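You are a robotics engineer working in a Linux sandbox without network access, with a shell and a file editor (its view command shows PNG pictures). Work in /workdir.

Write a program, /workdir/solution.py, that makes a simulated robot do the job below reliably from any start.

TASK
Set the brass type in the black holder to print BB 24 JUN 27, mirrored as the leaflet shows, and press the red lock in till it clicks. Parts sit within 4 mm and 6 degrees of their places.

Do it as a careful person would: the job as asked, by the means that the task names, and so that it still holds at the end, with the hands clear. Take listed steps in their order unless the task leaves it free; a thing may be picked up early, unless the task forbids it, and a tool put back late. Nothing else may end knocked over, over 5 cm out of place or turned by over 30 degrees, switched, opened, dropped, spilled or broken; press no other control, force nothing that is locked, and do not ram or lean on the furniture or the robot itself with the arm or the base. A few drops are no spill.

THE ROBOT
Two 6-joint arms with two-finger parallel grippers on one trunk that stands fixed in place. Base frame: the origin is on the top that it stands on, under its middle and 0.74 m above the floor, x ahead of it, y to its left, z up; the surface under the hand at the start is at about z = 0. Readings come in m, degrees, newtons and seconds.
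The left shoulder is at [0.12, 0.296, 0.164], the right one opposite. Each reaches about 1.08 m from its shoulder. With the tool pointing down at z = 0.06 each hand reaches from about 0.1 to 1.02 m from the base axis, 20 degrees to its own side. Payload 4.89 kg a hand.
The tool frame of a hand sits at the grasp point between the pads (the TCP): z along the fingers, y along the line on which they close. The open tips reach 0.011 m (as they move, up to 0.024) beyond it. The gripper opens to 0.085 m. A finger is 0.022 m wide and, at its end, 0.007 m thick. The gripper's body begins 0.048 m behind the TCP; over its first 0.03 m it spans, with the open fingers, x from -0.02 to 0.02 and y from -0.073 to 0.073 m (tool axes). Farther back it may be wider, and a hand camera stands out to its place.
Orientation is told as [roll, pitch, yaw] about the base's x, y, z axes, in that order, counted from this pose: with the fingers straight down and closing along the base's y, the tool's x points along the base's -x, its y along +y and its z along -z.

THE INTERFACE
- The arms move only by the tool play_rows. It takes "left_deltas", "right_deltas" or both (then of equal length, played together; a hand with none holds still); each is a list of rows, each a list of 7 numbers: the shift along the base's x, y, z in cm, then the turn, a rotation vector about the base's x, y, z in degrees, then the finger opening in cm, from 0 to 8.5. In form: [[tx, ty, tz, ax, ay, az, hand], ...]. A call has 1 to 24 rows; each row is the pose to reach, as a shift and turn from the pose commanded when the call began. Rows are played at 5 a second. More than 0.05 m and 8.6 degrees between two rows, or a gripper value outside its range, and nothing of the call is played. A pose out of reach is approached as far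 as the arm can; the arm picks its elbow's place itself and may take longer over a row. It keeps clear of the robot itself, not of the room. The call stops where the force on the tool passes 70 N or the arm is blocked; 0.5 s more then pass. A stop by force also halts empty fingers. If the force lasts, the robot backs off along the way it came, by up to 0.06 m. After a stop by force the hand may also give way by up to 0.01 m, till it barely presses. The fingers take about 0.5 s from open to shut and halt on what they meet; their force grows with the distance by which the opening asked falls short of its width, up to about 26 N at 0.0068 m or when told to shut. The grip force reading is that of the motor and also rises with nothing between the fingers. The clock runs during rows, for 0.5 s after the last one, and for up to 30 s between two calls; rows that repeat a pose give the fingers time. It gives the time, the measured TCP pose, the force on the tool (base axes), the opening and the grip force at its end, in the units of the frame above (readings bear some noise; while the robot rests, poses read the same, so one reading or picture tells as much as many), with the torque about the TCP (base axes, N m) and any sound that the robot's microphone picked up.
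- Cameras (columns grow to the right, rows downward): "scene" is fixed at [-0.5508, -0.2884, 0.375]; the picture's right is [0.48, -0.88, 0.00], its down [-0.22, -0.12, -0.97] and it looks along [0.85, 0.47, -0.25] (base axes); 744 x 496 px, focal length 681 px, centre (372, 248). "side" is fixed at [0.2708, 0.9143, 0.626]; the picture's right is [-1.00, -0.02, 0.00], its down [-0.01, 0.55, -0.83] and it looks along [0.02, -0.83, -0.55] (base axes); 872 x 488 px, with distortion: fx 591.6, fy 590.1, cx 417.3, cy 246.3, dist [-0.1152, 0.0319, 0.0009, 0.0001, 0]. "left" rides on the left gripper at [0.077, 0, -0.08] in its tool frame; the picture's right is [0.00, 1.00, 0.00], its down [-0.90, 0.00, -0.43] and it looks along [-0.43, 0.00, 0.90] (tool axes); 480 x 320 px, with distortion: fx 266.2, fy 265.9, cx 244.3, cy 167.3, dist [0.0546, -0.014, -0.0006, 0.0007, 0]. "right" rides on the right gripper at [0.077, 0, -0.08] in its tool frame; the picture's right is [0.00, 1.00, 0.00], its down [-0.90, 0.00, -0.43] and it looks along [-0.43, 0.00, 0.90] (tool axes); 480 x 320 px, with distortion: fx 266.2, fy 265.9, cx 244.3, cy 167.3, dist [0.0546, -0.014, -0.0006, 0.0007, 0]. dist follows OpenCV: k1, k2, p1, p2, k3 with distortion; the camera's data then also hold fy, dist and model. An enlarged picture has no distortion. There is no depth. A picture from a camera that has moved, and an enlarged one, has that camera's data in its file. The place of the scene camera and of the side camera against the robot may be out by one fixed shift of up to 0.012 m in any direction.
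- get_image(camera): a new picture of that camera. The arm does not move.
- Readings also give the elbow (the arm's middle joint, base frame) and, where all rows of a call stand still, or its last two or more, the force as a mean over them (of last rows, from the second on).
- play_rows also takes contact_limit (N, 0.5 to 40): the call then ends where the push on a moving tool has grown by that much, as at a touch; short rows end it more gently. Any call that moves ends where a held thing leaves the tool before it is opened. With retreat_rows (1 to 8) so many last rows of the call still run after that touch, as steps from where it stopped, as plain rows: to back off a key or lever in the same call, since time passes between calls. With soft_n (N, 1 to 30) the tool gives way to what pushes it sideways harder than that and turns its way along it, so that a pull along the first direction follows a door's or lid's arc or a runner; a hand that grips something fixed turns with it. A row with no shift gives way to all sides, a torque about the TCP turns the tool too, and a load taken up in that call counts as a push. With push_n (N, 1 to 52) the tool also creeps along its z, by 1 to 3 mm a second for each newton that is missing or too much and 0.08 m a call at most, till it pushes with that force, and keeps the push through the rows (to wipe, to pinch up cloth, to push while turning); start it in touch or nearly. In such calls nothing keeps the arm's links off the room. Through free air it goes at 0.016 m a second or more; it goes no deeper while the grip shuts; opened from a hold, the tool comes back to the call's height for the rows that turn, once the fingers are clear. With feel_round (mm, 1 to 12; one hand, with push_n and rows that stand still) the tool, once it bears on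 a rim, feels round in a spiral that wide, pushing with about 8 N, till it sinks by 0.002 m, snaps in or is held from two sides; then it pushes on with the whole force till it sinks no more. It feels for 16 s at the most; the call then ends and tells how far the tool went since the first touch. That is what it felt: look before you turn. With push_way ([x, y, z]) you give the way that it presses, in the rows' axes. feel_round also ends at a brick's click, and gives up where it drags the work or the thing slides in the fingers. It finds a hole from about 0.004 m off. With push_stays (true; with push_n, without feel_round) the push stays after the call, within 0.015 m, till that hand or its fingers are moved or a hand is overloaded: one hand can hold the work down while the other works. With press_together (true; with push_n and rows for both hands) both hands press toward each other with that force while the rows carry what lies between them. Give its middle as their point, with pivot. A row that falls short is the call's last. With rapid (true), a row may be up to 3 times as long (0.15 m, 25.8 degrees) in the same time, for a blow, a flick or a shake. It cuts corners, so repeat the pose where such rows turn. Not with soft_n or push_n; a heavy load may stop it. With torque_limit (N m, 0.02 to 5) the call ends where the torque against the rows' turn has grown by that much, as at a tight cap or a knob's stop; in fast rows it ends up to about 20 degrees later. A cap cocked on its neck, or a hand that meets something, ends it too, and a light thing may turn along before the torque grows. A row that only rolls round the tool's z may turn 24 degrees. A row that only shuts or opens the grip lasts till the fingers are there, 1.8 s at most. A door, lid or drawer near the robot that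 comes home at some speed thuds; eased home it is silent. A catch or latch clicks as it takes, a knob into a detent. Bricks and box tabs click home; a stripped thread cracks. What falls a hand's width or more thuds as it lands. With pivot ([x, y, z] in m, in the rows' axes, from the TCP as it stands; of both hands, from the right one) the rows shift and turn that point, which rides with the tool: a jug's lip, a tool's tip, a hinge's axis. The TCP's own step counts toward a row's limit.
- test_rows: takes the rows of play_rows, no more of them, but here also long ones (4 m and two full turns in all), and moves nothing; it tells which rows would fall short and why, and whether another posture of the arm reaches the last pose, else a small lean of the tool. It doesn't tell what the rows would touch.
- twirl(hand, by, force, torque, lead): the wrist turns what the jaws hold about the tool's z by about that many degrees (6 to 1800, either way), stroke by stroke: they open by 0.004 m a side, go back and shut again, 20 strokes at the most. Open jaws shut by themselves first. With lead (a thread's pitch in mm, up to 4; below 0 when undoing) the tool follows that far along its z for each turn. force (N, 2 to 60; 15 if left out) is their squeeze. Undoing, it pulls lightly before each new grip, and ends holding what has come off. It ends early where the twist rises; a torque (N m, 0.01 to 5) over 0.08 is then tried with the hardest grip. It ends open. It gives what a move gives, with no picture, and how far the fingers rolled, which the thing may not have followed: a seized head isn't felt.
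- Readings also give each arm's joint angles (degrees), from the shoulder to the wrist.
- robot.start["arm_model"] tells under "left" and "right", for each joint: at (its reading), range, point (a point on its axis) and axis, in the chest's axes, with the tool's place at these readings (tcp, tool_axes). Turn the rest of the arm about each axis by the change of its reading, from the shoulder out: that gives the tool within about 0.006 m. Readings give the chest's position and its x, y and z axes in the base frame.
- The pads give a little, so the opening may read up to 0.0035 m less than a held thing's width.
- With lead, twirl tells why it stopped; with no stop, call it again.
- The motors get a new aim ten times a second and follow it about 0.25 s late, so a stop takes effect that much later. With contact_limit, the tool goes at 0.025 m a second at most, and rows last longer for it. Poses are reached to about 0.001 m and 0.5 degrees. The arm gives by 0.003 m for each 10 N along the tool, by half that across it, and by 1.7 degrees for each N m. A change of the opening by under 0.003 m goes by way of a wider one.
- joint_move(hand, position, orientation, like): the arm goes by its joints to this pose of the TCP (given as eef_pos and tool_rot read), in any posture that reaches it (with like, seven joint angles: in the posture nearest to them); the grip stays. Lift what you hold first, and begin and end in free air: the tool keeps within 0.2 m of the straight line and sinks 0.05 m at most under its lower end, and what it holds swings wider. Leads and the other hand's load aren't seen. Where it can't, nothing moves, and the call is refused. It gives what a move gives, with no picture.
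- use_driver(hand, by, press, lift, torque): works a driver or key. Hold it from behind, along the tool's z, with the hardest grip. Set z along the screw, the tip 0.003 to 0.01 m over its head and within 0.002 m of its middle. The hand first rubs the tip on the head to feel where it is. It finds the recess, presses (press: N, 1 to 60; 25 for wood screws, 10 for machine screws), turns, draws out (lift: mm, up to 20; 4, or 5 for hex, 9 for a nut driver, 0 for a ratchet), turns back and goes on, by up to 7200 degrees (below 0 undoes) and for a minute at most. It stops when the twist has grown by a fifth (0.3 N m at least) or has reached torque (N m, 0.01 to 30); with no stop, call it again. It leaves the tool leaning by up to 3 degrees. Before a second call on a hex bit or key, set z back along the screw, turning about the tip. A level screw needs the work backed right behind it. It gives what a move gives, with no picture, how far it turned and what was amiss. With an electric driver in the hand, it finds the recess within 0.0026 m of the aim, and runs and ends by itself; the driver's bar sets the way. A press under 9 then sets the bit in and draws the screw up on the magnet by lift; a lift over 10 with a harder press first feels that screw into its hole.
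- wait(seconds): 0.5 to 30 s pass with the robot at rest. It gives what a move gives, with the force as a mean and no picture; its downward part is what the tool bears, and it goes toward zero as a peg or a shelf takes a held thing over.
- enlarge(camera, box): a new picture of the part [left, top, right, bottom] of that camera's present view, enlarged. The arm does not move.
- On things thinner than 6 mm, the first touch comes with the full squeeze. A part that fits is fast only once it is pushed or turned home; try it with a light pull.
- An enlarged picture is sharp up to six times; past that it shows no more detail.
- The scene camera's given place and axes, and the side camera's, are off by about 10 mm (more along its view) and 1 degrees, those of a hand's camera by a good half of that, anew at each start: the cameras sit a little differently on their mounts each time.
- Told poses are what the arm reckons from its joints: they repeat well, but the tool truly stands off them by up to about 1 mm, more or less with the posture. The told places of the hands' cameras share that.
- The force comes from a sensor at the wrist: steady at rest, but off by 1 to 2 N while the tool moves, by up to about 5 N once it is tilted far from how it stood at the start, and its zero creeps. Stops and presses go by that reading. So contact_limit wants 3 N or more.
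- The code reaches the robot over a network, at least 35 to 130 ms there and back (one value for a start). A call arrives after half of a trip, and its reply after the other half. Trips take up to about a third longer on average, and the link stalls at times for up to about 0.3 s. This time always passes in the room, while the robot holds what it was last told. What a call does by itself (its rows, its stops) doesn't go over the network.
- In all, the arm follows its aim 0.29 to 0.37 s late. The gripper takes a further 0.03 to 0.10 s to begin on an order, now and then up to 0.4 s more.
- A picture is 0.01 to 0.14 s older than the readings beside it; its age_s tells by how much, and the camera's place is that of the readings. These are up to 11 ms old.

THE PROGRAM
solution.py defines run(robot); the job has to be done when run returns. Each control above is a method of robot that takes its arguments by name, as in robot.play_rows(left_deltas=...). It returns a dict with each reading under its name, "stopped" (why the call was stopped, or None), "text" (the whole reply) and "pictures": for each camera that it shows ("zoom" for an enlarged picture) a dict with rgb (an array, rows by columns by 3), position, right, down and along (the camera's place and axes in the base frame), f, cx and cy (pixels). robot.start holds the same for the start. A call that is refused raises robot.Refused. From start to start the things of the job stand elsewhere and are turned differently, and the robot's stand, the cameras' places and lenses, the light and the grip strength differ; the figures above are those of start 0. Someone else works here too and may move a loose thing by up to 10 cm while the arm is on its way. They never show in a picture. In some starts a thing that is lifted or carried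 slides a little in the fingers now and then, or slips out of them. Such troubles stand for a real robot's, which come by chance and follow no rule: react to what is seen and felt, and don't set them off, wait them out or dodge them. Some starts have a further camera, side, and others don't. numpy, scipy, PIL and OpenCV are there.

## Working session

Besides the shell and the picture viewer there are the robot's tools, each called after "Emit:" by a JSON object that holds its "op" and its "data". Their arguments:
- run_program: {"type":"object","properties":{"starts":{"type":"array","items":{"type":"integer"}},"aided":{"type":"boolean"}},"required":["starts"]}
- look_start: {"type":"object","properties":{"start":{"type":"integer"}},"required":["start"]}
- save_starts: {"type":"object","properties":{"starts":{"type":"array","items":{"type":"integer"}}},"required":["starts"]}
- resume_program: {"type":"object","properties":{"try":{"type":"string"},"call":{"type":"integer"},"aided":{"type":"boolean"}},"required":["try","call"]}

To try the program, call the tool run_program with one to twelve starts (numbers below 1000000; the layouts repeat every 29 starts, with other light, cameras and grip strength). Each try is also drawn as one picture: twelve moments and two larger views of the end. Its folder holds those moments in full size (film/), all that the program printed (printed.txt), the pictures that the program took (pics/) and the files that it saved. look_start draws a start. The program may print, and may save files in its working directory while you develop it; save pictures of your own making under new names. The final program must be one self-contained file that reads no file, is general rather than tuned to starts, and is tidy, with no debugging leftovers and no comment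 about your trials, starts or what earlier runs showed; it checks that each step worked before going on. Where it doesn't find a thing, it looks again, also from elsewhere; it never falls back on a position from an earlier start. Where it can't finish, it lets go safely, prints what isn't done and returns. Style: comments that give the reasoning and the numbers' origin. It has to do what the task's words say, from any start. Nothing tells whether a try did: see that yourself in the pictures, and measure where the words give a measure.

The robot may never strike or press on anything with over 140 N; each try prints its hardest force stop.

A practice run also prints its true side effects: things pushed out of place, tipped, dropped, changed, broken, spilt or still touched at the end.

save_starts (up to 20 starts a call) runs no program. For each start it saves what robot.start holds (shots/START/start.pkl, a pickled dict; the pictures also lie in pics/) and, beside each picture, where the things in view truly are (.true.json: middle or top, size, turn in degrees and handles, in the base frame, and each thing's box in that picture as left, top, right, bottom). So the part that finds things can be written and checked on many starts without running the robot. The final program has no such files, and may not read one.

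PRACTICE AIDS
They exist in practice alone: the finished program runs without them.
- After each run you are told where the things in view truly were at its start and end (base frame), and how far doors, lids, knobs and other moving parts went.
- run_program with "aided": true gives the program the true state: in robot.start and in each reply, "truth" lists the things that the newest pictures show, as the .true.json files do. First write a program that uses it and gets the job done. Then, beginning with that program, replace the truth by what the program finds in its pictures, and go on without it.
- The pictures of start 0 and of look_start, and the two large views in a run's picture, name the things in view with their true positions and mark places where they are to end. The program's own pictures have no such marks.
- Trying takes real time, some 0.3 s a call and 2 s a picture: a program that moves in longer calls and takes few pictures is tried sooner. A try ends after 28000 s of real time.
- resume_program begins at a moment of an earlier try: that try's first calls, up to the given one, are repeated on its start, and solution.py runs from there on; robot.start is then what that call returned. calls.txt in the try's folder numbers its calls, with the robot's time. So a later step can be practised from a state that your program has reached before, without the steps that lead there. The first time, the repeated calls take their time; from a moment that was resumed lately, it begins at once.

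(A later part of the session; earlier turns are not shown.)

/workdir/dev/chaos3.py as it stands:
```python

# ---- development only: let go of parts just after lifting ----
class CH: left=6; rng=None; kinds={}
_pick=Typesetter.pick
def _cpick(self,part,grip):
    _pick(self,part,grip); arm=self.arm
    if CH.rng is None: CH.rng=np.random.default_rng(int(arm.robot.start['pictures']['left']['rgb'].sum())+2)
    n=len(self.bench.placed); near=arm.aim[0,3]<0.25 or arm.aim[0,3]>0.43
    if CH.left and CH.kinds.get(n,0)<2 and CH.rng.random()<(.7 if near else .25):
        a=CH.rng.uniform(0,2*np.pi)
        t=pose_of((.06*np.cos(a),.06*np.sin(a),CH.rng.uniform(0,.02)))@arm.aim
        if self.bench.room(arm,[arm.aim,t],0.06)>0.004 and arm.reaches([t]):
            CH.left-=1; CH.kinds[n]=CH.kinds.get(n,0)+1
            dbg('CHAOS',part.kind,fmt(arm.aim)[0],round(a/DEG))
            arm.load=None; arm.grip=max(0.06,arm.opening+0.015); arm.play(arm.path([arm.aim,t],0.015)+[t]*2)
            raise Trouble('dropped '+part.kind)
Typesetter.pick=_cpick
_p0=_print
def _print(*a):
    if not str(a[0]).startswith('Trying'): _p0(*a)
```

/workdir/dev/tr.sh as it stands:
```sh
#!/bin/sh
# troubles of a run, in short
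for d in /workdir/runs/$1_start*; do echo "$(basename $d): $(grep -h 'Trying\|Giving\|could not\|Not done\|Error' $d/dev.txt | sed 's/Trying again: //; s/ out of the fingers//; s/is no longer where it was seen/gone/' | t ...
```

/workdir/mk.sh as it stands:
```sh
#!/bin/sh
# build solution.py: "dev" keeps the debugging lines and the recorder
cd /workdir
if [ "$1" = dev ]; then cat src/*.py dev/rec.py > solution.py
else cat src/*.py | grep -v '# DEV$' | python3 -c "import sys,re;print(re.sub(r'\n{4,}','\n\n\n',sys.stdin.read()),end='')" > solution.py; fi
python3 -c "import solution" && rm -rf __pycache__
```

Emit:
{"op": "run_program", "data": {"starts": [2010,2004,2014,2006,1034,1040]}}

```text
start 2010: the program ran to its end; ended at 424 s after 374 calls; force stops 0; side effects: none; picture: runs/042_start2010/film.png
truly, at the start (base frame, m): figure seven type slug middle [0.43, 0.213, 0.013], turned 103.0 degrees; figure two type slug middle [0.269, 0.368, 0.018], turned -131.0 degrees; june type slug middle [0.039, -0.136, 0.013], turned 45.0 degrees; figure four type slug middle [0.064, 0.108, 0.013], turned -171.0 degrees; figure two type slug middle [0.164, 0.083, 0.013], turned 108.0 degrees; best before type slug middle [0.433, -0.121, 0.013], turned -40.0 degrees; type lock middle [0.132, -0.064, 0.017], turned 107.0 degrees; leaflet middle [0.595, 0.017, 0.133], turned -89.0 degrees; figure three type slug middle [0.267, 0.316, 0.018], turned -92.0 degrees; january type slug middle [0.31, -0.315, 0.018], turned -87.0 degrees; word tray middle [0.275, -0.27, 0.006], turned -90.0 degrees; july type slug middle [0.24, -0.225, 0.018], turned -88.0 degrees; figure tray middle [0.232, 0.316, 0.006], turned -90.0 degrees; figure five type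 slug middle [0.197, 0.381, 0.018], turned -88.0 degrees
truly, at the end (base frame, m): figure seven type slug middle [0.275, 0.073, 0.029], turned -90.0 degrees; figure two type slug middle [0.275, -0.02, 0.029], turned -90.0 degrees; june type slug middle [0.275, 0.026, 0.029], turned -90.0 degrees; figure four type slug middle [0.275, -0.004, 0.029], turned -90.0 degrees; figure two type slug middle [0.275, 0.056, 0.029], turned -90.0 degrees; best before type slug middle [0.275, -0.044, 0.029], turned -90.0 degrees; type lock middle [0.275, -0.071, 0.033], turned -90.0 degrees; january type slug middle [0.31, -0.315, 0.018], turned -87.0 degrees; figure five type slug middle [0.197, 0.381, 0.018], turned -88.0 degrees; figure three type slug middle [0.267, 0.316, 0.018], turned -92.0 degrees
Trying again: forgot BB.
Trying again: BB has been moved to where the hand was going.
Trying again: forgot BB.
Trying again: BB has been moved to where the hand was going.
The holder prints BB 24 JUN 27 and the lock has clicked.
calls 374 cpu 24.0 time 423.6

start 2004: the program ran to its end; ended at 618 s after 617 calls; force stops 0; side effects: none; picture: runs/042_start2004/film.png
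truly, at the start (base frame, m): figure seven type slug middle [0.442, 0.348, 0.013], turned -152.0 degrees; figure two type slug middle [0.435, 0.135, 0.013], turned -97.0 degrees; june type slug middle [0.443, 0.054, 0.013], turned 53.0 degrees; figure four type slug middle [0.191, 0.287, 0.018], turned 148.0 degrees; figure two type slug middle [0.196, 0.041, 0.013], turned -180.0 degrees; best before type slug middle [0.099, -0.2, 0.013], turned 47.0 degrees; type lock middle [0.144, 0.001, 0.017], turned -174.0 degrees; leaflet middle [0.607, 0.2, 0.133], turned -95.0 degrees; july type slug middle [0.29, -0.125, 0.018], turned -88.0 degrees; january type slug middle [0.36, -0.215, 0.018], turned -87.0 degrees; word tray middle [0.325, -0.17, 0.006], turned -90.0 degrees; figure five type slug middle [0.257, 0.433, 0.018], turned -110.0 degrees; figure three type slug middle [0.297, 0.347, 0.018], turned -114.0 degrees
truly, at the end (base frame, m): figure seven type slug middle [0.325, 0.172, 0.029], turned -90.0 degrees; figure two type slug middle [0.325, 0.156, 0.029], turned -90.0 degrees; june type slug middle [0.325, 0.126, 0.029], turned -90.0 degrees; figure four type slug middle [0.325, 0.096, 0.029], turned -90.0 degrees; figure two type slug middle [0.325, 0.079, 0.029], turned -90.0 degrees; best before type slug middle [0.325, 0.056, 0.029], turned -90.0 degrees; type lock middle [0.325, 0.029, 0.033], turned 89.0 degrees; figure five type slug middle [0.256, 0.433, 0.018], turned -110.0 degrees; figure three type slug middle [0.296, 0.346, 0.018], turned -114.0 degrees; figure tray middle [0.263, 0.359, 0.006], turned -112.0 degrees
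Trying again: forgot 2.
Trying again: 2 has been moved to where the hand was going.
Trying again: forgot 2.
Trying again: 2 has been moved to where the hand was going.
Trying again: 7 slipped out of the fingers.
Trying again: 7 is no longer where it was seen.
Trying again: 7 is no longer where it was seen.
The holder prints BB 24 JUN 27 and the lock has clicked.
calls 617 cpu 39.7 time 617.8

start 2014: the program ran to its end; ended at 472 s after 418 calls; force stops 0; side effects: none; picture: runs/042_start2014/film.png
truly, at the start (base frame, m): figure seven type slug middle [0.131, 0.119, 0.013], turned -14.0 degrees; figure two type slug middle [0.434, 0.071, 0.013], turned -160.0 degrees; june type slug middle [0.44, -0.049, 0.013], turned -81.0 degrees; figure four type slug middle [0.131, 0.034, 0.013], turned -152.0 degrees; figure two type slug middle [0.383, -0.067, 0.013], turned 8.0 degrees; best before type slug middle [0.198, -0.068, 0.013], turned -141.0 degrees; type lock middle [0.435, 0.001, 0.017], turned 88.0 degrees; leaflet middle [0.584, -0.075, 0.133], turned -93.0 degrees; figure three type slug middle [0.36, 0.27, 0.018], turned -92.0 degrees; figure tray middle [0.325, 0.27, 0.006], turned -90.0 degrees; figure five type slug middle [0.29, 0.335, 0.018], turned -88.0 degrees; january type slug middle [0.36, -0.315, 0.018], turned -87.0 degrees; word tray middle [0.325, -0.27, 0.006], turned -90.0 degrees; july type slug middle [0.29, -0.225, 0.018], turned -88.0 degrees
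truly, at the end (base frame, m): figure seven type slug middle [0.325, 0.073, 0.029], turned -90.0 degrees; figure two type slug middle [0.325, 0.056, 0.029], turned -90.0 degrees; june type slug middle [0.325, 0.026, 0.029], turned -90.0 degrees; figure four type slug middle [0.325, -0.004, 0.029], turned -90.0 degrees; figure two type slug middle [0.325, -0.02, 0.029], turned -90.0 degrees; best before type slug middle [0.325, -0.044, 0.029], turned -90.0 degrees; type lock middle [0.325, -0.071, 0.033], turned -90.0 degrees; figure five type slug middle [0.29, 0.335, 0.018], turned -88.0 degrees; january type slug middle [0.36, -0.315, 0.018], turned -87.0 degrees; figure three type slug middle [0.36, 0.27, 0.018], turned -92.0 degrees
Trying again: forgot 2.
Trying again: 2 has been moved to where the hand was going.
Trying again: forgot BB.
Trying again: BB has been moved to where the hand was going.
Trying again: 2 has been moved to where the hand was going.
Trying again: 2 slipped out of the fingers.
Trying again: 2 slipped out of the fingers.
The holder prints BB 24 JUN 27 and the lock has clicked.
calls 418 cpu 32.0 time 472.2

start 2006: the program ran to its end; ended at 425 s after 377 calls; force stops 0; side effects: none; picture: runs/042_start2006/film.png
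truly, at the start (base frame, m): figure seven type slug middle [0.149, -0.048, 0.013], turned -86.0 degrees; figure two type slug middle [0.209, 0.01, 0.013], turned -175.0 degrees; june type slug middle [0.165, -0.182, 0.013], turned 135.0 degrees; figure four type slug middle [0.437, 0.077, 0.013], turned 153.0 degrees; figure two type slug middle [0.434, -0.029, 0.013], turned 80.0 degrees; best before type slug middle [0.445, -0.175, 0.013], turned 133.0 degrees; type lock middle [0.14, 0.072, 0.017], turned 63.0 degrees; leaflet middle [0.602, 0.068, 0.133], turned -97.0 degrees; figure three type slug middle [0.36, 0.32, 0.018], turned -92.0 degrees; january type slug middle [0.36, -0.265, 0.018], turned -87.0 degrees; figure tray middle [0.325, 0.32, 0.006], turned -90.0 degrees
truly, at the end (base frame, m): figure seven type slug middle [0.325, 0.123, 0.029], turned -90.0 degrees; figure two type slug middle [0.325, 0.106, 0.029], turned -90.0 degrees; june type slug middle [0.325, 0.076, 0.029], turned -90.0 degrees; figure four type slug middle [0.325, 0.046, 0.029], turned -90.0 degrees; figure two type slug middle [0.325, 0.03, 0.029], turned -90.0 degrees; best before type slug middle [0.325, 0.006, 0.029], turned -90.0 degrees; type lock middle [0.325, -0.021, 0.033], turned 90.0 degrees; figure five type slug middle [0.29, 0.385, 0.018], turned -88.0 degrees; figure three type slug middle [0.36, 0.32, 0.018], turned -92.0 degrees; figure tray middle [0.325, 0.32, 0.006], turned -90.0 degrees
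Trying again: forgot 2.
Trying again: 2 has been moved to where the hand was going.
Trying again: 7 slipped out of the fingers.
Trying again: forgot 4.
Trying again: 4 has been moved to where the hand was going.
Trying again: lock slipped out of the fingers.
Trying again: lock slipped out of the fingers.
The holder prints BB 24 JUN 27 and the lock has clicked.
calls 377 cpu 25.4 time 425.3

start 1034: the program ran to its end; ended at 421 s after 397 calls; force stops 0; side effects: none; picture: runs/042_start1034/film.png
truly, at the start (base frame, m): figure seven type slug middle [0.202, 0.143, 0.013], turned 171.0 degrees; figure two type slug middle [0.413, 0.334, 0.018], turned -38.0 degrees; june type slug middle [0.19, 0.032, 0.013], turned 112.0 degrees; figure four type slug middle [0.445, 0.035, 0.013], turned -140.0 degrees; figure two type slug middle [0.239, -0.07, 0.013], turned 124.0 degrees; best before type slug middle [0.458, -0.117, 0.013], turned -176.0 degrees; type lock middle [0.135, -0.007, 0.017], turned 98.0 degrees; leaflet middle [0.6, -0.093, 0.133], turned -86.0 degrees; figure three type slug middle [0.397, 0.276, 0.018], turned -116.0 degrees; figure tray middle [0.366, 0.291, 0.006], turned -114.0 degrees; figure five type slug middle [0.361, 0.364, 0.018], turned -112.0 degrees; january type slug middle [0.36, -0.315, 0.018], turned -87.0 degrees; july type slug middle [0.29, -0.225, 0.018], turned -88.0 degrees; word tray middle [0.325, -0.27, 0.006], turned -90.0 degrees
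truly, at the end (base frame, m): figure seven type slug middle [0.325, 0.073, 0.029], turned -90.0 degrees; figure two type slug middle [0.325, -0.021, 0.029], turned -90.0 degrees; june type slug middle [0.325, 0.026, 0.029], turned -90.0 degrees; figure four type slug middle [0.325, -0.004, 0.029], turned -90.0 degrees; figure two type slug middle [0.325, 0.056, 0.029], turned -90.0 degrees; best before type slug middle [0.325, -0.044, 0.029], turned -90.0 degrees; type lock middle [0.325, -0.071, 0.033], turned -90.0 degrees; figure five type slug middle [0.361, 0.364, 0.018], turned -112.0 degrees; january type slug middle [0.36, -0.315, 0.018], turned -87.0 degrees; figure three type slug middle [0.397, 0.276, 0.018], turned -116.0 degrees; figure tray middle [0.366, 0.291, 0.006], turned -114.0 degrees
Trying again: 7 is no longer where it was seen.
Trying again: forgot 2.
Trying again: 2 has been moved to where the hand was going.
Trying again: forgot 4.
Trying again: 4 has been moved to where the hand was going.
The holder prints BB 24 JUN 27 and the lock has clicked.
calls 397 cpu 25.9 time 420.6

start 1040: the program ran to its end; ended at 530 s after 472 calls; force stops 0; side effects: none; picture: runs/042_start1040/film.png
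truly, at the start (base frame, m): figure seven type slug middle [0.402, 0.174, 0.013], turned -10.0 degrees; figure two type slug middle [0.164, 0.21, 0.013], turned 64.0 degrees; june type slug middle [0.476, -0.123, 0.013], turned -34.0 degrees; figure four type slug middle [0.45, 0.167, 0.013], turned 70.0 degrees; figure two type slug middle [0.164, 0.051, 0.013], turned 173.0 degrees; best before type slug middle [0.428, 0.09, 0.013], turned -170.0 degrees; type lock middle [0.237, 0.215, 0.017], turned -126.0 degrees; january type slug middle [0.36, -0.215, 0.018], turned -87.0 degrees; leaflet middle [0.64, 0.13, 0.133], turned -90.0 degrees; word tray middle [0.325, -0.17, 0.006], turned -90.0 degrees; july type slug middle [0.29, -0.125, 0.018], turned -88.0 degrees; figure three type slug middle [0.36, 0.37, 0.018], turned -92.0 degrees; figure tray middle [0.325, 0.37, 0.006], turned -90.0 degrees; figure five type slug middle [0.29, 0.435, 0.018], turned -88.0 degrees
truly, at the end (base frame, m): figure seven type slug middle [0.325, 0.173, 0.029], turned -90.0 degrees; figure two type slug middle [0.325, 0.156, 0.029], turned -90.0 degrees; june type slug middle [0.325, 0.126, 0.029], turned -90.0 degrees; figure four type slug middle [0.325, 0.096, 0.029], turned -90.0 degrees; figure two type slug middle [0.325, 0.079, 0.029], turned -90.0 degrees; best before type slug middle [0.325, 0.056, 0.029], turned -90.0 degrees; type lock middle [0.325, 0.029, 0.033], turned -89.0 degrees; figure five type slug middle [0.29, 0.435, 0.018], turned -88.0 degrees; figure three type slug middle [0.36, 0.37, 0.018], turned -92.0 degrees; figure tray middle [0.325, 0.37, 0.006], turned -90.0 degrees
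Trying again: forgot 4.
Trying again: 4 has been moved to where the hand was going.
Trying again: forgot BB.
Trying again: 7 slipped out of the fingers.
Trying again: 2 slipped out of the fingers.
Trying again: lock slipped out of the fingers.
The holder prints BB 24 JUN 27 and the lock has clicked.
calls 472 cpu 33.6 time 530.4
```

```bash
cd /workdir; tail -3 solution.py | cut -c1-80; echo; grep -n -A22 'CHAOS forgot BB' runs/042_start1040/dev.txt | cut -c1-170; echo ------; grep -v 'refind\|  held\|  holder' runs/042_start2004/dev.txt | sed -n '/CHAOS/,$p' | cut -c1-150 | head -90
```

```text
        dbg('CHAOS forgot',v.kind,fmt(true)[0],'spot',CH4.target.round(3))
        raise Trouble('forgot '+v.kind)
Typesetter.pick=_cpick4

45:[123] CHAOS forgot BB [428.9, 88.7, 13.95] spot [0.428 0.087 0.   ]
46-[123] Trying again: forgot BB.
47-[125] aside ([427.91, 87.01, 13.0], [0.0, 0.0, 0.0]) 3
48-[126] Trying again: 7 slipped out of the fingers.
49-[128] search ['7']
50-[133]   found BB ([460.81, 18.01, 12.81], [-0.47, 0.22, -170.53])
51-[134]   unread [(False, [518.0, 127.0])]
52-[150]   fallen 7 5 [0.42, 0.55, 0.67, 0.76, 0.76]
53-[150]   evidence [0.92, 0.61, 0.0, 0.0, 0.93, 0.65, 0.0, 0.0] 0.93
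54-[150]   fallen 7 ([528.93, 129.33, 7.96], [117.77, 13.02, -134.84]) [-0.99 -0.11  0.13]
55-[151] pick 7 left 1 0.79 0.028 3
56-[154]   refind 7 0.9 0.57 ([0.62, -0.55, 1.03], [4.05, -0.0, 0.59])
57-[155]   unread []
58-[158]   refind 7 0.92 0.52 ([0.91, 1.22, -1.7], [4.25, 0.03, 0.97])
59-[158]   beside ([0.05, -0.88, -1.95], [-3.87, -0.03, -2.18]) z -4.2
60-[162] aside ([400.0, 100.0, 13.0], [0.0, 0.0, 150.0]) 3
61-[164]   unread []
62-[167]   stands ([-1.01, -0.01, 0.34], [-0.23, 0.0, -0.07]) [-2.7  1.4  2.5]
63-[170] pick 7 left 0 0.0 0.028 3
64-[172]   refind 7 0.92 0.99 ([-2.84, -0.06, 0.91], [-0.03, -0.12, 1.83])
65-[173]   unread []
66-[176]   refind 7 0.9 1.0 ([-0.29, 0.08, -0.69], [-0.02, -0.04, -0.09])
67-[176]   beside ([0.61, -0.26, -0.87], [0.15, -0.17, -0.06]) z 0.2
------
[95] CHAOS forgot 2 [433.83, 134.73, 14.83] spot [0.43  0.147 0.   ]
[95] Trying again: forgot 2.
[97] aside ([429.64, 146.85, 13.0], [-0.0, -0.0, -150.0]) 3
[100]   found 2 ([435.65, 133.8, 13.09], [0.46, 0.2, -96.62])
[100]   unread []
[100] Trying again: 2 has been moved to where the hand was going.
[102] aside ([400.0, 100.0, 13.0], [-0.0, -0.0, -150.0]) 3
[104]   unread []
[107]   stands ([0.14, -0.22, -3.89], [0.1, 0.1, -0.1]) [0.3 0.7 1.1]
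[110] pick 7 left 0 0.0 0.028 3
[113]   unread []
[116]   beside ([-0.06, 0.2, -0.54], [0.06, 0.02, -0.13]) z 0.2
[118] CHAOS forgot 2 [240.0, 160.0, 14.83] spot [0.225 0.13  0.   ]
[118] Trying again: forgot 2.
[120] aside ([225.1, 129.86, 13.0], [-0.0, -0.0, -150.0]) 3
[123]   unread [(False, [203.0, 50.0])]
[126]   stands ([0.01, 0.03, -0.16], [-0.2, 0.0, -0.1]) [0.1 0.1 0.6]
[129] pick 7 left 0 0.0 0.028 3
[133]   found 2 ([196.31, 39.33, 14.1], [-0.57, -0.21, -179.78])
[133]   unread []
[133] Trying again: 2 has been moved to where the hand was going.
[135] pick 7 left 0 0.0 0.028 3
[138]   unread []
[141]   beside ([-0.05, -0.23, -0.46], [-0.11, 0.02, 0.36]) z 0.0
[143] Trying again: 7 slipped out of the fingers.
[145] search ['7']
[150]   unread [(False, [200.0, 159.0])]
[188]   fallen 7 6 [0.56, 0.56, 0.84, 0.85, 1.26]
[188]   evidence [0.0, 0.0, 0.41, 0.08, 0.0, 0.0, 0.41, 0.08] 0.41
[188]   fallen 7 ([201.54, 157.26, 13.28], [172.04, 52.94, 0.0]) [ 0. -0. -1.]
[189] pick 7 left 2 0.79 0.016 5
[193]   unread []
[196]   beside ([2.18, 0.69, -3.38], [-0.01, -0.27, -0.34]) z 4.8
[227] aside ([240.0, 120.0, 14.0], [69.28, 69.28, 69.28]) 3
[229]   unread []
[232]   stands ([1.4, 0.2, 1.22], [-0.03, -0.0, 0.07]) [1.3 0.3 1.3]
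[235] pick 7 left 1 0.79 0.016 3
[238]   unread []
[241]   beside ([1.5, 0.07, -1.98], [0.12, -0.02, 0.28]) z 2.4
[245] aside ([240.0, 100.0, 13.0], [0.0, 0.0, 90.0]) 3
[247]   unread []
[250]   stands ([-2.35, -0.2, -2.18], [-0.03, -0.0, 0.07]) [ 1.3 -0.5  1.6]
[253] pick 7 left 0 0.0 0.028 3
[255] Trying again: 7 is no longer where it was seen.
[256] search ['7']
[261]   unread [(False, [244.0, 99.0])]
[283]   fallen 7 7 [0.67, 0.67, 0.67, 0.89, 0.89]
[283]   evidence [0.32, 0.16, 0.84, 0.31, 0.31, 0.16, 0.84, 0.31] 0.84
[283]   fallen 7 ([243.07, 99.68, 13.91], [-69.75, 68.55, -68.55]) [1.   0.02 0.  ]
[284] pick 7 left 1 0.79 0.016 3
[288]   unread []
[291] Trying again: 7 is no longer where it was seen.
[292] search ['7']
[297]   unread [(False, [193.0, 175.0])]
[337]   fallen 7 6 [0.7, 0.7, 0.7, 0.95, 0.96]
[337]   evidence [0.2, 0.03, 0.85, 0.27, 0.21, 0.03, 0.85, 0.28] 0.86
[337]   fallen 7 ([193.24, 176.46, 13.65], [-69.92, 68.28, -68.28]) [1.   0.02 0.  ]
[338] pick 7 left 1 0.79 0.016 3
[342]   unread []
[345]   beside ([-0.99, -0.01, 1.11], [0.06, -0.19, -0.16]) z -3.7
[349] aside ([240.0, 120.0, 13.0], [-0.0, -0.0, -90.0]) 3
[351]   unread []
[354]   stands ([-0.35, -0.2, 0.03], [-0.04, -0.0, -0.14]) [ 1.2 -0.2  1.5]
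[357] pick 7 left 0 0.0 0.028 3
[360]   unread []
[363]   beside ([-0.28, 0.42, -0.88], [0.39, 0.17, -0.12]) z 0.1
[373]   down ([2.22, 0.02, 0.98], [-0.14, -0.1, -0.13]) [ 0.  -0.2  0.8] True
[374]   slid ([0.42, 0.17, 0.98], [-0.24, -0.1, -0.13]) [ 0.  -0.3  0.3] False
[377]   at 7 ([0.75, 0.56, 0.36], [-0.06, -0.24, -0.38]) 384.7
[378] pick 2 left 0 0.0 0.028 3
[381]   unread []
[384]   beside ([0.32, 1.13, -0.69], [0.08, 0.22, -0.03]) z 0.1
[394]   down ([1.94, 0.08, 0.63], [0.21, 0.18, -0.28]) [-0.1  0.6  0.9] True
[395]   slid ([0.38, -0.09, 0.71], [-0.09, -0.12, 0.13]) [-1.1 -0.4  1.2] False
[398]   at 2 ([0.79, 0.21, 0.03], [0.07, -0.3, -0.01]) 408.1
[399] pick JUN left 0 0.0 0.028 3
[402]   unread []
[405]   beside ([0.78, 0.62, -0.24], [-0.16, -0.1, -0.08]) z -0.6
[415]   down ([1.79, -0.58, 0.06], [0.05, -0.06, -0.08]) [ 0.4 -0.4 -1.7] True
[416]   slid ([0.53, -0.23, -0.14], [-0.05, -0.16, -0.08]) [-2.  -1.7 -1. ] False
[419]   at JUN ([-0.51, 0.32, -0.05], [-0.01, 0.25, -0.14]) 437.1
[450] pick 4 left 1 0.26 0.028 3
[453]   unread []
[456]   beside ([0.96, 0.33, -0.78], [0.29, -0.15, -0.58]) z 4.8
[460] aside ([240.0, 120.0, 13.0], [0.0, 0.0, 150.0]) 3
[462]   unread []
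[465]   stands ([-0.12, 0.27, -0.05], [0.15, 0.1, 0.19]) [0.1 0.1 1. ]
[468] pick 4 left 0 0.0 0.028 3
[471]   unread []
[474]   beside ([-0.26, 0.51, -0.46], [-0.09, 0.29, -0.22]) z 0.1
```

```bash
cd /workdir && cat dev/chaos2.py | head -30; ./mk.sh dev; cat dev/chaos3.py >> solution.py; python3 -c "import solution"; rm -rf __pycache__
```

```text
# ---- development only: let go of parts right over the pocket ----
class CH: left=5; rng=None; kinds={}
_lower=Typesetter.lower
def _clower(self,seat,lead):
    arm=self.arm
    if CH.rng is None: CH.rng=np.random.default_rng(int(arm.robot.start['pictures']['left']['rgb'].sum())+1)
    k=arm.load.kind; n=len(self.bench.placed)
    if CH.left and CH.kinds.get(n,0)<1+(k==LOCK) and CH.rng.random()<[.0,.5,.5,.6,.7,.9,.9][n]:
        CH.left-=1; CH.kinds[n]=CH.kinds.get(n,0)+1
        off=np.r_[CH.rng.uniform(-2,6),CH.rng.uniform(-7,7),0]*MM
        t=seat@pose_of(off)@inverse(arm.load.pose)
        t=raised(t,CH.rng.uniform(0.014,0.04))
        arm.move(above(t),t)
        dbg('CHAOS',k,fmt(inverse(seat)@t@arm.load.pose))
        arm.load=None; arm.set_grip(0.07); arm.move(above(t))
        raise Trouble('dropped '+k)
    return _lower(self,seat,lead)
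Typesetter.lower=_clower
_p0=_print
def _print(*a):
    if not str(a[0]).startswith('Trying'): _p0(*a)
```

Emit:
{"op": "run_program", "data": {"starts": [60,61,63,64,66,71]}}

```text
start 60: the program ran to its end; ended at 453 s after 587 calls; force stops 0; side effects: none; picture: runs/043_start60/film.png
truly, at the start (base frame, m): figure seven type slug middle [0.211, 0.143, 0.013], turned 18.0 degrees; figure two type slug middle [0.416, 0.144, 0.013], turned -109.0 degrees; june type slug middle [0.332, -0.201, 0.018], turned 87.0 degrees; figure four type slug middle [0.184, 0.334, 0.013], turned -158.0 degrees; figure two type slug middle [0.387, 0.31, 0.018], turned 131.0 degrees; best before type slug middle [0.215, -0.165, 0.013], turned 174.0 degrees; type lock middle [0.429, 0.027, 0.017], turned -137.0 degrees; figure three type slug middle [0.418, 0.365, 0.018], turned -88.0 degrees; figure five type slug middle [0.343, 0.424, 0.018], turned -84.0 degrees; figure tray middle [0.383, 0.362, 0.006], turned -86.0 degrees; leaflet middle [0.632, 0.1, 0.133], turned -82.0 degrees; january type slug middle [0.418, -0.2, 0.018], turned -76.0 degrees; word tray middle [0.375, -0.163, 0.006], turned -79.0 degrees; july type slug middle [0.332, -0.125, 0.018], turned -77.0 degrees
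truly, at the end (base frame, m): figure seven type slug middle [0.325, 0.173, 0.029], turned -90.0 degrees; figure two type slug middle [0.325, 0.156, 0.029], turned -90.0 degrees; june type slug middle [0.325, 0.126, 0.029], turned -90.0 degrees; figure four type slug middle [0.325, 0.096, 0.029], turned -90.0 degrees; figure two type slug middle [0.325, 0.08, 0.029], turned -90.0 degrees; best before type slug middle [0.325, 0.056, 0.029], turned -90.0 degrees; type lock middle [0.325, 0.029, 0.033], turned 90.0 degrees; figure five type slug middle [0.343, 0.424, 0.018], turned -84.0 degrees; figure three type slug middle [0.418, 0.365, 0.018], turned -88.0 degrees; figure tray middle [0.383, 0.362, 0.006], turned -86.0 degrees
The holder prints BB 24 JUN 27 and the lock has clicked.
calls 587 cpu 27.0 time 452.8

start 61: the program ran to its end; ended at 1061 s after 1058 calls; force stops 0; side effects: none; picture: runs/043_start61/film.png
truly, at the start (base frame, m): figure seven type slug middle [0.442, 0.348, 0.013], turned -152.0 degrees; figure two type slug middle [0.435, 0.135, 0.013], turned -97.0 degrees; june type slug middle [0.443, 0.054, 0.013], turned 53.0 degrees; figure four type slug middle [0.191, 0.287, 0.018], turned 148.0 degrees; figure two type slug middle [0.196, 0.041, 0.013], turned -179.0 degrees; best before type slug middle [0.099, -0.2, 0.013], turned 47.0 degrees; type lock middle [0.144, 0.001, 0.017], turned -174.0 degrees; figure three type slug middle [0.297, 0.347, 0.018], turned -114.0 degrees; figure tray middle [0.264, 0.36, 0.006], turned -112.0 degrees; leaflet middle [0.607, 0.2, 0.133], turned -95.0 degrees; january type slug middle [0.36, -0.215, 0.018], turned -87.0 degrees; july type slug middle [0.29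, -0.125, 0.018], turned -88.0 degrees; word tray middle [0.325, -0.17, 0.006], turned -90.0 degrees
truly, at the end (base frame, m): figure seven type slug middle [0.325, 0.173, 0.029], turned -90.0 degrees; figure two type slug middle [0.325, 0.156, 0.029], turned -90.0 degrees; june type slug middle [0.325, 0.126, 0.029], turned -90.0 degrees; figure four type slug middle [0.325, 0.096, 0.029], turned -90.0 degrees; figure two type slug middle [0.325, 0.08, 0.029], turned -90.0 degrees; best before type slug middle [0.325, 0.056, 0.029], turned -90.0 degrees; type lock middle [0.325, 0.029, 0.033], turned 90.0 degrees; figure five type slug middle [0.257, 0.433, 0.018], turned -110.0 degrees; figure three type slug middle [0.297, 0.347, 0.018], turned -114.0 degrees; figure tray middle [0.264, 0.36, 0.006], turned -112.0 degrees
The holder prints BB 24 JUN 27 and the lock has clicked.
calls 1058 cpu 54.7 time 1060.8

start 63: the program ran to its end; ended at 516 s after 496 calls; force stops 0; side effects: none; picture: runs/043_start63/film.png
truly, at the start (base frame, m): figure seven type slug middle [0.149, -0.048, 0.013], turned -86.0 degrees; figure two type slug middle [0.209, 0.01, 0.013], turned -175.0 degrees; june type slug middle [0.165, -0.182, 0.013], turned 135.0 degrees; figure four type slug middle [0.437, 0.077, 0.013], turned 153.0 degrees; figure two type slug middle [0.434, -0.029, 0.013], turned 80.0 degrees; best before type slug middle [0.445, -0.175, 0.013], turned 133.0 degrees; type lock middle [0.14, 0.072, 0.017], turned 63.0 degrees; leaflet middle [0.602, 0.068, 0.133], turned -97.0 degrees; january type slug middle [0.36, -0.265, 0.018], turned -87.0 degrees; word tray middle [0.325, -0.22, 0.006], turned -90.0 degrees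; figure three type slug middle [0.36, 0.32, 0.018], turned -92.0 degrees; july type slug middle [0.29, -0.175, 0.018], turned -88.0 degrees; figure tray middle [0.325, 0.32, 0.006], turned -90.0 degrees; figure five type slug middle [0.29, 0.385, 0.018], turned -88.0 degrees
truly, at the end (base frame, m): figure seven type slug middle [0.325, 0.123, 0.029], turned -90.0 degrees; figure two type slug middle [0.325, 0.029, 0.029], turned -90.0 degrees; june type slug middle [0.325, 0.076, 0.029], turned -90.0 degrees; figure four type slug middle [0.325, 0.046, 0.029], turned -90.0 degrees; figure two type slug middle [0.325, 0.106, 0.029], turned -90.0 degrees; best before type slug middle [0.325, 0.006, 0.029], turned -90.0 degrees; type lock middle [0.325, -0.021, 0.033], turned -90.0 degrees; figure five type slug middle [0.29, 0.385, 0.018], turned -88.0 degrees; figure three type slug middle [0.36, 0.32, 0.018], turned -92.0 degrees; figure tray middle [0.325, 0.32, 0.006], turned -90.0 degrees
The holder prints BB 24 JUN 27 and the lock has clicked.
calls 496 cpu 28.4 time 516.4

start 64: the program ran to its end; ended at 522 s after 510 calls; force stops 0; side effects: none; picture: runs/043_start64/film.png
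truly, at the start (base frame, m): figure seven type slug middle [0.539, 0.083, 0.013], turned -114.0 degrees; figure two type slug middle [0.369, 0.097, 0.018], turned -86.0 degrees; june type slug middle [0.083, -0.142, 0.013], turned -26.0 degrees; figure four type slug middle [0.209, -0.136, 0.013], turned -154.0 degrees; figure two type slug middle [0.191, 0.085, 0.013], turned 142.0 degrees; best before type slug middle [0.186, 0.032, 0.013], turned -177.0 degrees; type lock middle [0.258, -0.128, 0.017], turned -110.0 degrees; leaflet middle [0.594, -0.221, 0.133], turned -82.0 degrees; figure three type slug middle [0.36, 0.17, 0.018], turned -92.0 degrees; january type slug middle [0.36, -0.415, 0.018], turned -87.0 degrees; july type slug middle [0.29, -0.325, 0.018], turned -88.0 degrees; figure tray middle [0.325, 0.17, 0.006], turned -90.0 degrees; word tray middle [0.325, -0.37, 0.006], turned -90.0 degrees; figure five type slug middle [0.29, 0.235, 0.018], turned -88.0 degrees
truly, at the end (base frame, m): figure seven type slug middle [0.325, -0.027, 0.029], turned -90.0 degrees; figure two type slug middle [0.325, -0.044, 0.029], turned -90.0 degrees; june type slug middle [0.325, -0.074, 0.029], turned -90.0 degrees; figure four type slug middle [0.325, -0.104, 0.029], turned -90.0 degrees; figure two type slug middle [0.325, -0.121, 0.029], turned -90.0 degrees; best before type slug middle [0.325, -0.144, 0.029], turned -90.0 degrees; type lock middle [0.325, -0.171, 0.033], turned 90.0 degrees; january type slug middle [0.36, -0.415, 0.018], turned -87.0 degrees; word tray middle [0.325, -0.37, 0.006], turned -90.0 degrees; july type slug middle [0.29, -0.325, 0.018], turned -88.0 degrees
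The holder prints BB 24 JUN 27 and the lock has clicked.
calls 510 cpu 27.7 time 521.6

start 66: the program ran to its end; ended at 494 s after 628 calls; force stops 0; side effects: none; picture: runs/043_start66/film.png
truly, at the start (base frame, m): figure seven type slug middle [0.461, 0.352, 0.013], turned -26.0 degrees; figure two type slug middle [0.211, 0.035, 0.013], turned -126.0 degrees; june type slug middle [0.42, 0.085, 0.013], turned -156.0 degrees; figure four type slug middle [0.404, 0.153, 0.013], turned -105.0 degrees; figure two type slug middle [0.137, 0.241, 0.013], turned 128.0 degrees; best before type slug middle [0.17, -0.326, 0.013], turned 73.0 degrees; type lock middle [0.138, -0.122, 0.017], turned -11.0 degrees; leaflet middle [0.607, 0.168, 0.133], turned -96.0 degrees; july type slug middle [0.29, -0.125, 0.018], turned -88.0 degrees; figure three type slug middle [0.36, 0.37, 0.018], turned -92.0 degrees; word tray middle [0.325, -0.17, 0.006], turned -90.0 degrees; figure five type slug middle [0.29, 0.435, 0.018], turned -88.0 degrees; january type slug middle [0.36, -0.215, 0.018], turned -87.0 degrees; figure tray middle [0.325, 0.37, 0.006], turned -90.0 degrees
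truly, at the end (base frame, m): figure seven type slug middle [0.325, 0.172, 0.029], turned -90.0 degrees; figure two type slug middle [0.325, 0.156, 0.029], turned -90.0 degrees; june type slug middle [0.325, 0.126, 0.029], turned -90.0 degrees; figure four type slug middle [0.325, 0.096, 0.029], turned -90.0 degrees; figure two type slug middle [0.325, 0.079, 0.029], turned -90.0 degrees; best before type slug middle [0.325, 0.056, 0.029], turned -90.0 degrees; type lock middle [0.325, 0.029, 0.033], turned -90.0 degrees; figure five type slug middle [0.29, 0.435, 0.018], turned -88.0 degrees; figure three type slug middle [0.36, 0.37, 0.018], turned -92.0 degrees; figure tray middle [0.325, 0.37, 0.006], turned -90.0 degrees
The holder prints BB 24 JUN 27 and the lock has clicked.
calls 628 cpu 31.0 time 494.4

start 71: the program ran to its end; ended at 409 s after 393 calls; force stops 0; side effects: none; picture: runs/043_start71/film.png
truly, at the start (base frame, m): figure seven type slug middle [0.131, 0.119, 0.013], turned -14.0 degrees; figure two type slug middle [0.434, 0.071, 0.013], turned -160.0 degrees; june type slug middle [0.44, -0.049, 0.013], turned -81.0 degrees; figure four type slug middle [0.131, 0.034, 0.013], turned -152.0 degrees; figure two type slug middle [0.383, -0.067, 0.013], turned 8.0 degrees; best before type slug middle [0.198, -0.068, 0.013], turned -141.0 degrees; type lock middle [0.435, 0.001, 0.017], turned 88.0 degrees; figure three type slug middle [0.36, 0.27, 0.018], turned -92.0 degrees; figure tray middle [0.325, 0.27, 0.006], turned -90.0 degrees; leaflet middle [0.584, -0.075, 0.133], turned -93.0 degrees; figure five type slug middle [0.29, 0.335, 0.018], turned -88.0 degrees; january type slug middle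 [0.36, -0.315, 0.018], turned -87.0 degrees
truly, at the end (base frame, m): figure seven type slug middle [0.325, 0.073, 0.029], turned -90.0 degrees; figure two type slug middle [0.325, -0.02, 0.029], turned -90.0 degrees; june type slug middle [0.325, 0.026, 0.029], turned -90.0 degrees; figure four type slug middle [0.325, -0.004, 0.029], turned -90.0 degrees; figure two type slug middle [0.325, 0.056, 0.029], turned -90.0 degrees; best before type slug middle [0.325, -0.044, 0.029], turned -90.0 degrees; type lock middle [0.325, -0.071, 0.033], turned -90.0 degrees; figure five type slug middle [0.29, 0.335, 0.018], turned -88.0 degrees; january type slug middle [0.36, -0.315, 0.018], turned -87.0 degrees; figure three type slug middle [0.36, 0.27, 0.018], turned -92.0 degrees
The holder prints BB 24 JUN 27 and the lock has clicked.
calls 393 cpu 22.8 time 408.7
```

```bash
cd /workdir && dev/tr.sh 043 | cut -c1-420; ./mk.sh dev; cat dev/chaos2.py >> solution.py; python3 -c "import solution"; rm -rf __pycache__
```

```text
043_start60: [92] 7 gone. [110] dropped 7. [127] dropped 7. [318] dropped 4. [467] dropped 4. 
043_start61: [121] dropped 2. [143] dropped 2. [273] 2 slipped. [332] dropped 2. [390] dropped 2. [559] 2 slipped. [612] 2 slipped. [630] 2 gone. [670] 2 gone. [719] 2 is not seen in the fingers as it was taken. [722] 2 slipped. [856] dropped BB. [908] BB slipped. [979] dropped BB. 
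043_start63: [119] dropped 2. [183] JUN gone. [206] dropped JUN. [229] dropped JUN. [273] dropped 4. [297] dropped 4. [341] dropped 2. 
043_start64: [96] 7 slipped. [175] 2 gone. [217] JUN slipped. [241] dropped JUN. [264] dropped JUN. [310] dropped 4. [335] dropped 4. [400] dropped BB. [427] dropped BB. 
043_start66: [100] dropped 7. [239] dropped 2. [318] dropped 2. [549] dropped BB. 
043_start71: [99] dropped 7. [136] dropped 2. [199] 4 slipped. [225] dropped 4. [249] dropped 4. [294] dropped 2. 
```

Emit:
{"op": "run_program", "data": {"starts": [73,74,75,76,77,79]}}

```text
start 73: the program ran to its end; ended at 1107 s after 973 calls; force stops 0; side effects: none; picture: runs/044_start73/film.png
truly, at the start (base frame, m): figure seven type slug middle [0.252, 0.03, 0.013], turned -84.0 degrees; figure two type slug middle [0.424, 0.041, 0.013], turned 109.0 degrees; june type slug middle [0.241, -0.071, 0.013], turned 74.0 degrees; figure four type slug middle [0.429, 0.116, 0.013], turned 95.0 degrees; figure two type slug middle [0.457, 0.268, 0.013], turned 78.0 degrees; best before type slug middle [0.472, -0.166, 0.013], turned 79.0 degrees; type lock middle [0.204, -0.235, 0.017], turned 158.0 degrees; leaflet middle [0.619, -0.042, 0.133], turned -85.0 degrees; january type slug middle [0.36, -0.315, 0.018], turned -87.0 degrees; word tray middle [0.325, -0.27, 0.006], turned -90.0 degrees; july type slug middle [0.29, -0.225, 0.018], turned -88.0 degrees; figure three type slug middle [0.36, 0.27, 0.018], turned -92.0 degrees; figure tray middle [0.325, 0.27, 0.006], turned -90.0 degrees
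truly, at the end (base frame, m): figure seven type slug middle [0.325, 0.073, 0.029], turned -90.0 degrees; figure two type slug middle [0.325, 0.056, 0.029], turned -90.0 degrees; june type slug middle [0.325, 0.026, 0.029], turned -90.0 degrees; figure four type slug middle [0.325, -0.004, 0.029], turned -90.0 degrees; figure two type slug middle [0.325, -0.021, 0.029], turned -90.0 degrees; best before type slug middle [0.325, -0.044, 0.029], turned -90.0 degrees; type lock middle [0.325, -0.071, 0.033], turned -90.0 degrees; figure five type slug middle [0.29, 0.335, 0.018], turned -88.0 degrees; january type slug middle [0.36, -0.315, 0.018], turned -87.0 degrees; figure three type slug middle [0.36, 0.27, 0.018], turned -92.0 degrees
The holder prints BB 24 JUN 27 and the lock has clicked.
calls 973 cpu 73.1 time 1106.7

start 74: the program ran to its end; ended at 1133 s after 1033 calls; force stops 0; side effects: none; picture: runs/044_start74/film.png
truly, at the start (base frame, m): figure seven type slug middle [0.154, 0.031, 0.013], turned 104.0 degrees; figure two type slug middle [0.129, 0.12, 0.013], turned -66.0 degrees; june type slug middle [0.24, -0.041, 0.013], turned 142.0 degrees; figure four type slug middle [0.147, 0.3, 0.013], turned -92.0 degrees; figure two type slug middle [0.449, 0.08, 0.013], turned 27.0 degrees; best before type slug middle [0.436, -0.307, 0.013], turned -172.0 degrees; type lock middle [0.463, -0.005, 0.017], turned 10.0 degrees; leaflet middle [0.613, -0.05, 0.133], turned -94.0 degrees; figure three type slug middle [0.36, 0.27, 0.018], turned -92.0 degrees; january type slug middle [0.36, -0.315, 0.018], turned -87.0 degrees; figure tray middle [0.325, 0.27, 0.006], turned -90.0 degrees; word tray middle [0.325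, -0.27, 0.006], turned -90.0 degrees; july type slug middle [0.29, -0.225, 0.018], turned -88.0 degrees; figure five type slug middle [0.29, 0.335, 0.018], turned -88.0 degrees
truly, at the end (base frame, m): figure seven type slug middle [0.325, 0.073, 0.029], turned -90.0 degrees; figure two type slug middle [0.325, -0.02, 0.029], turned -90.0 degrees; june type slug middle [0.325, 0.026, 0.029], turned -90.0 degrees; figure four type slug middle [0.325, -0.004, 0.029], turned -90.0 degrees; figure two type slug middle [0.325, 0.056, 0.029], turned -90.0 degrees; best before type slug middle [0.325, -0.044, 0.029], turned -90.0 degrees; type lock middle [0.325, -0.071, 0.033], turned 90.0 degrees; figure five type slug middle [0.29, 0.335, 0.018], turned -88.0 degrees; january type slug middle [0.36, -0.315, 0.018], turned -87.0 degrees; figure three type slug middle [0.36, 0.27, 0.018], turned -92.0 degrees
The holder prints BB 24 JUN 27 and the lock has clicked.
calls 1033 cpu 69.6 time 1132.6

start 75: the program ran to its end; ended at 853 s after 770 calls; force stops 0; side effects: none; picture: runs/044_start75/film.png
truly, at the start (base frame, m): figure seven type slug middle [0.147, 0.062, 0.013], turned -173.0 degrees; figure two type slug middle [0.468, 0.154, 0.013], turned 22.0 degrees; june type slug middle [0.09, -0.23, 0.013], turned 96.0 degrees; figure four type slug middle [0.556, 0.354, 0.013], turned 172.0 degrees; figure two type slug middle [0.226, 0.114, 0.013], turned 164.0 degrees; best before type slug middle [0.389, -0.055, 0.018], turned -104.0 degrees; type lock middle [0.416, 0.2, 0.017], turned -165.0 degrees; figure three type slug middle [0.36, 0.37, 0.018], turned -92.0 degrees; leaflet middle [0.607, 0.103, 0.133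], turned -93.0 degrees; figure tray middle [0.325, 0.37, 0.006], turned -90.0 degrees; january type slug middle [0.401, -0.189, 0.018], turned -91.0 degrees; figure five type slug middle [0.29, 0.435, 0.018], turned -88.0 degrees; word tray middle [0.369, -0.142, 0.006], turned -94.0 degrees; july type slug middle [0.337, -0.095, 0.018], turned -92.0 degrees
truly, at the end (base frame, m): figure seven type slug middle [0.325, 0.173, 0.029], turned -90.0 degrees; figure two type slug middle [0.325, 0.079, 0.029], turned -90.0 degrees; june type slug middle [0.325, 0.126, 0.029], turned -90.0 degrees; figure four type slug middle [0.325, 0.095, 0.029], turned -90.0 degrees; figure two type slug middle [0.325, 0.156, 0.029], turned -90.0 degrees; best before type slug middle [0.325, 0.055, 0.029], turned -90.0 degrees; type lock middle [0.325, 0.029, 0.033], turned -90.0 degrees; figure five type slug middle [0.29, 0.435, 0.018], turned -88.0 degrees; figure three type slug middle [0.36, 0.37, 0.018], turned -92.0 degrees; figure tray middle [0.325, 0.37, 0.006], turned -90.0 degrees
The holder prints BB 24 JUN 27 and the lock has clicked.
calls 770 cpu 52.7 time 852.8

start 76: the program ran to its end; ended at 905 s after 798 calls; force stops 0; side effects: none; picture: runs/044_start76/film.png
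truly, at the start (base frame, m): figure seven type slug middle [0.494, 0.256, 0.013], turned 171.0 degrees; figure two type slug middle [0.296, 0.356, 0.018], turned -61.0 degrees; june type slug middle [0.447, 0.071, 0.013], turned -176.0 degrees; figure four type slug middle [0.565, 0.224, 0.013], turned 148.0 degrees; figure two type slug middle [0.215, 0.045, 0.013], turned 95.0 degrees; best before type slug middle [0.263, -0.184, 0.018], turned 97.0 degrees; type lock middle [0.162, 0.029, 0.017], turned 13.0 degrees; leaflet middle [0.613, -0.046, 0.133], turned -94.0 degrees; figure three type slug middle [0.28, 0.317, 0.018], turned -103.0 degrees
truly, at the end (base frame, m): figure seven type slug middle [0.325, 0.123, 0.029], turned -90.0 degrees; figure two type slug middle [0.325, 0.029, 0.029], turned -90.0 degrees; june type slug middle [0.325, 0.076, 0.029], turned -90.0 degrees; figure four type slug middle [0.325, 0.046, 0.029], turned -90.0 degrees; figure two type slug middle [0.325, 0.106, 0.029], turned -90.0 degrees; best before type slug middle [0.325, 0.006, 0.029], turned -90.0 degrees; type lock middle [0.325, -0.021, 0.033], turned 90.0 degrees; figure five type slug middle [0.224, 0.394, 0.018], turned -99.0 degrees; figure three type slug middle [0.28, 0.317, 0.018], turned -103.0 degrees; figure tray middle [0.245, 0.324, 0.006], turned -101.0 degrees
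The holder prints BB 24 JUN 27 and the lock has clicked.
calls 798 cpu 66.2 time 904.5

start 77: the program ran to its end; ended at 1221 s after 1075 calls; force stops 0; side effects: none; picture: runs/044_start77/film.png
truly, at the start (base frame, m): figure seven type slug middle [0.202, 0.143, 0.013], turned 171.0 degrees; figure two type slug middle [0.413, 0.334, 0.018], turned -38.0 degrees; june type slug middle [0.19, 0.032, 0.013], turned 112.0 degrees; figure four type slug middle [0.445, 0.035, 0.013], turned -140.0 degrees; figure two type slug middle [0.239, -0.07, 0.013], turned 124.0 degrees; best before type slug middle [0.458, -0.117, 0.013], turned -176.0 degrees; type lock middle [0.135, -0.007, 0.017], turned 98.0 degrees; leaflet middle [0.6, -0.093, 0.133], turned -86.0 degrees; january type slug middle [0.36, -0.315, 0.018], turned -87.0 degrees; figure three type slug middle [0.397, 0.276, 0.018], turned -116.0 degrees; figure five type slug middle [0.361, 0.364, 0.018], turned -112.0 degrees; word tray middle [0.325, -0.27, 0.006], turned -90.0 degrees; figure tray middle [0.366, 0.29, 0.006], turned -114.0 degrees; july type slug middle [0.29, -0.225, 0.018], turned -88.0 degrees
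truly, at the end (base frame, m): figure seven type slug middle [0.325, 0.073, 0.029], turned -90.0 degrees; figure two type slug middle [0.325, -0.02, 0.029], turned -90.0 degrees; june type slug middle [0.325, 0.026, 0.029], turned -90.0 degrees; figure four type slug middle [0.325, -0.004, 0.029], turned -90.0 degrees; figure two type slug middle [0.325, 0.056, 0.029], turned -90.0 degrees; best before type slug middle [0.325, -0.044, 0.029], turned -90.0 degrees; type lock middle [0.325, -0.071, 0.033], turned 90.0 degrees; figure five type slug middle [0.361, 0.364, 0.018], turned -112.0 degrees; january type slug middle [0.36, -0.315, 0.018], turned -87.0 degrees; figure three type slug middle [0.397, 0.276, 0.018], turned -116.0 degrees; figure tray middle [0.366, 0.29, 0.006], turned -114.0 degrees
The holder prints BB 24 JUN 27 and the lock has clicked.
calls 1075 cpu 88.3 time 1221.2

start 79: the program ran to its end; ended at 1575 s after 1385 calls; force stops 0; side effects: none; picture: runs/044_start79/film.png
truly, at the start (base frame, m): figure seven type slug middle [0.382, -0.068, 0.013], turned 168.0 degrees; figure two type slug middle [0.147, -0.151, 0.013], turned -1.0 degrees; june type slug middle [0.399, -0.127, 0.013], turned 118.0 degrees; figure four type slug middle [0.145, 0.053, 0.018], turned -120.0 degrees; figure two type slug middle [0.296, 0.313, 0.013], turned -107.0 degrees; best before type slug middle [0.232, -0.182, 0.013], turned 63.0 degrees; type lock middle [0.148, -0.207, 0.017], turned -25.0 degrees; leaflet middle [0.586, 0.02, 0.133], turned -87.0 degrees; january type slug middle [0.36, -0.415, 0.018], turned -87.0 degrees; july type slug middle [0.29, -0.325, 0.018], turned -88.0 degrees; word tray middle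 [0.325, -0.37, 0.006], turned -90.0 degrees
truly, at the end (base frame, m): figure seven type slug middle [0.325, -0.027, 0.029], turned -90.0 degrees; figure two type slug middle [0.325, -0.044, 0.029], turned -90.0 degrees; june type slug middle [0.325, -0.074, 0.029], turned -90.0 degrees; figure four type slug middle [0.325, -0.104, 0.029], turned -90.0 degrees; figure two type slug middle [0.325, -0.12, 0.029], turned -90.0 degrees; best before type slug middle [0.405, -0.119, 0.013], turned -91.0 degrees; type lock middle [0.148, -0.207, 0.017], turned -25.0 degrees; january type slug middle [0.36, -0.415, 0.018], turned -87.0 degrees; word tray middle [0.325, -0.37, 0.006], turned -90.0 degrees; july type slug middle [0.29, -0.325, 0.018], turned -88.0 degrees
Giving up: too many steps have failed.
Not done: still to be set are BB, lock.
calls 1385 cpu 116.3 time 1574.9
```

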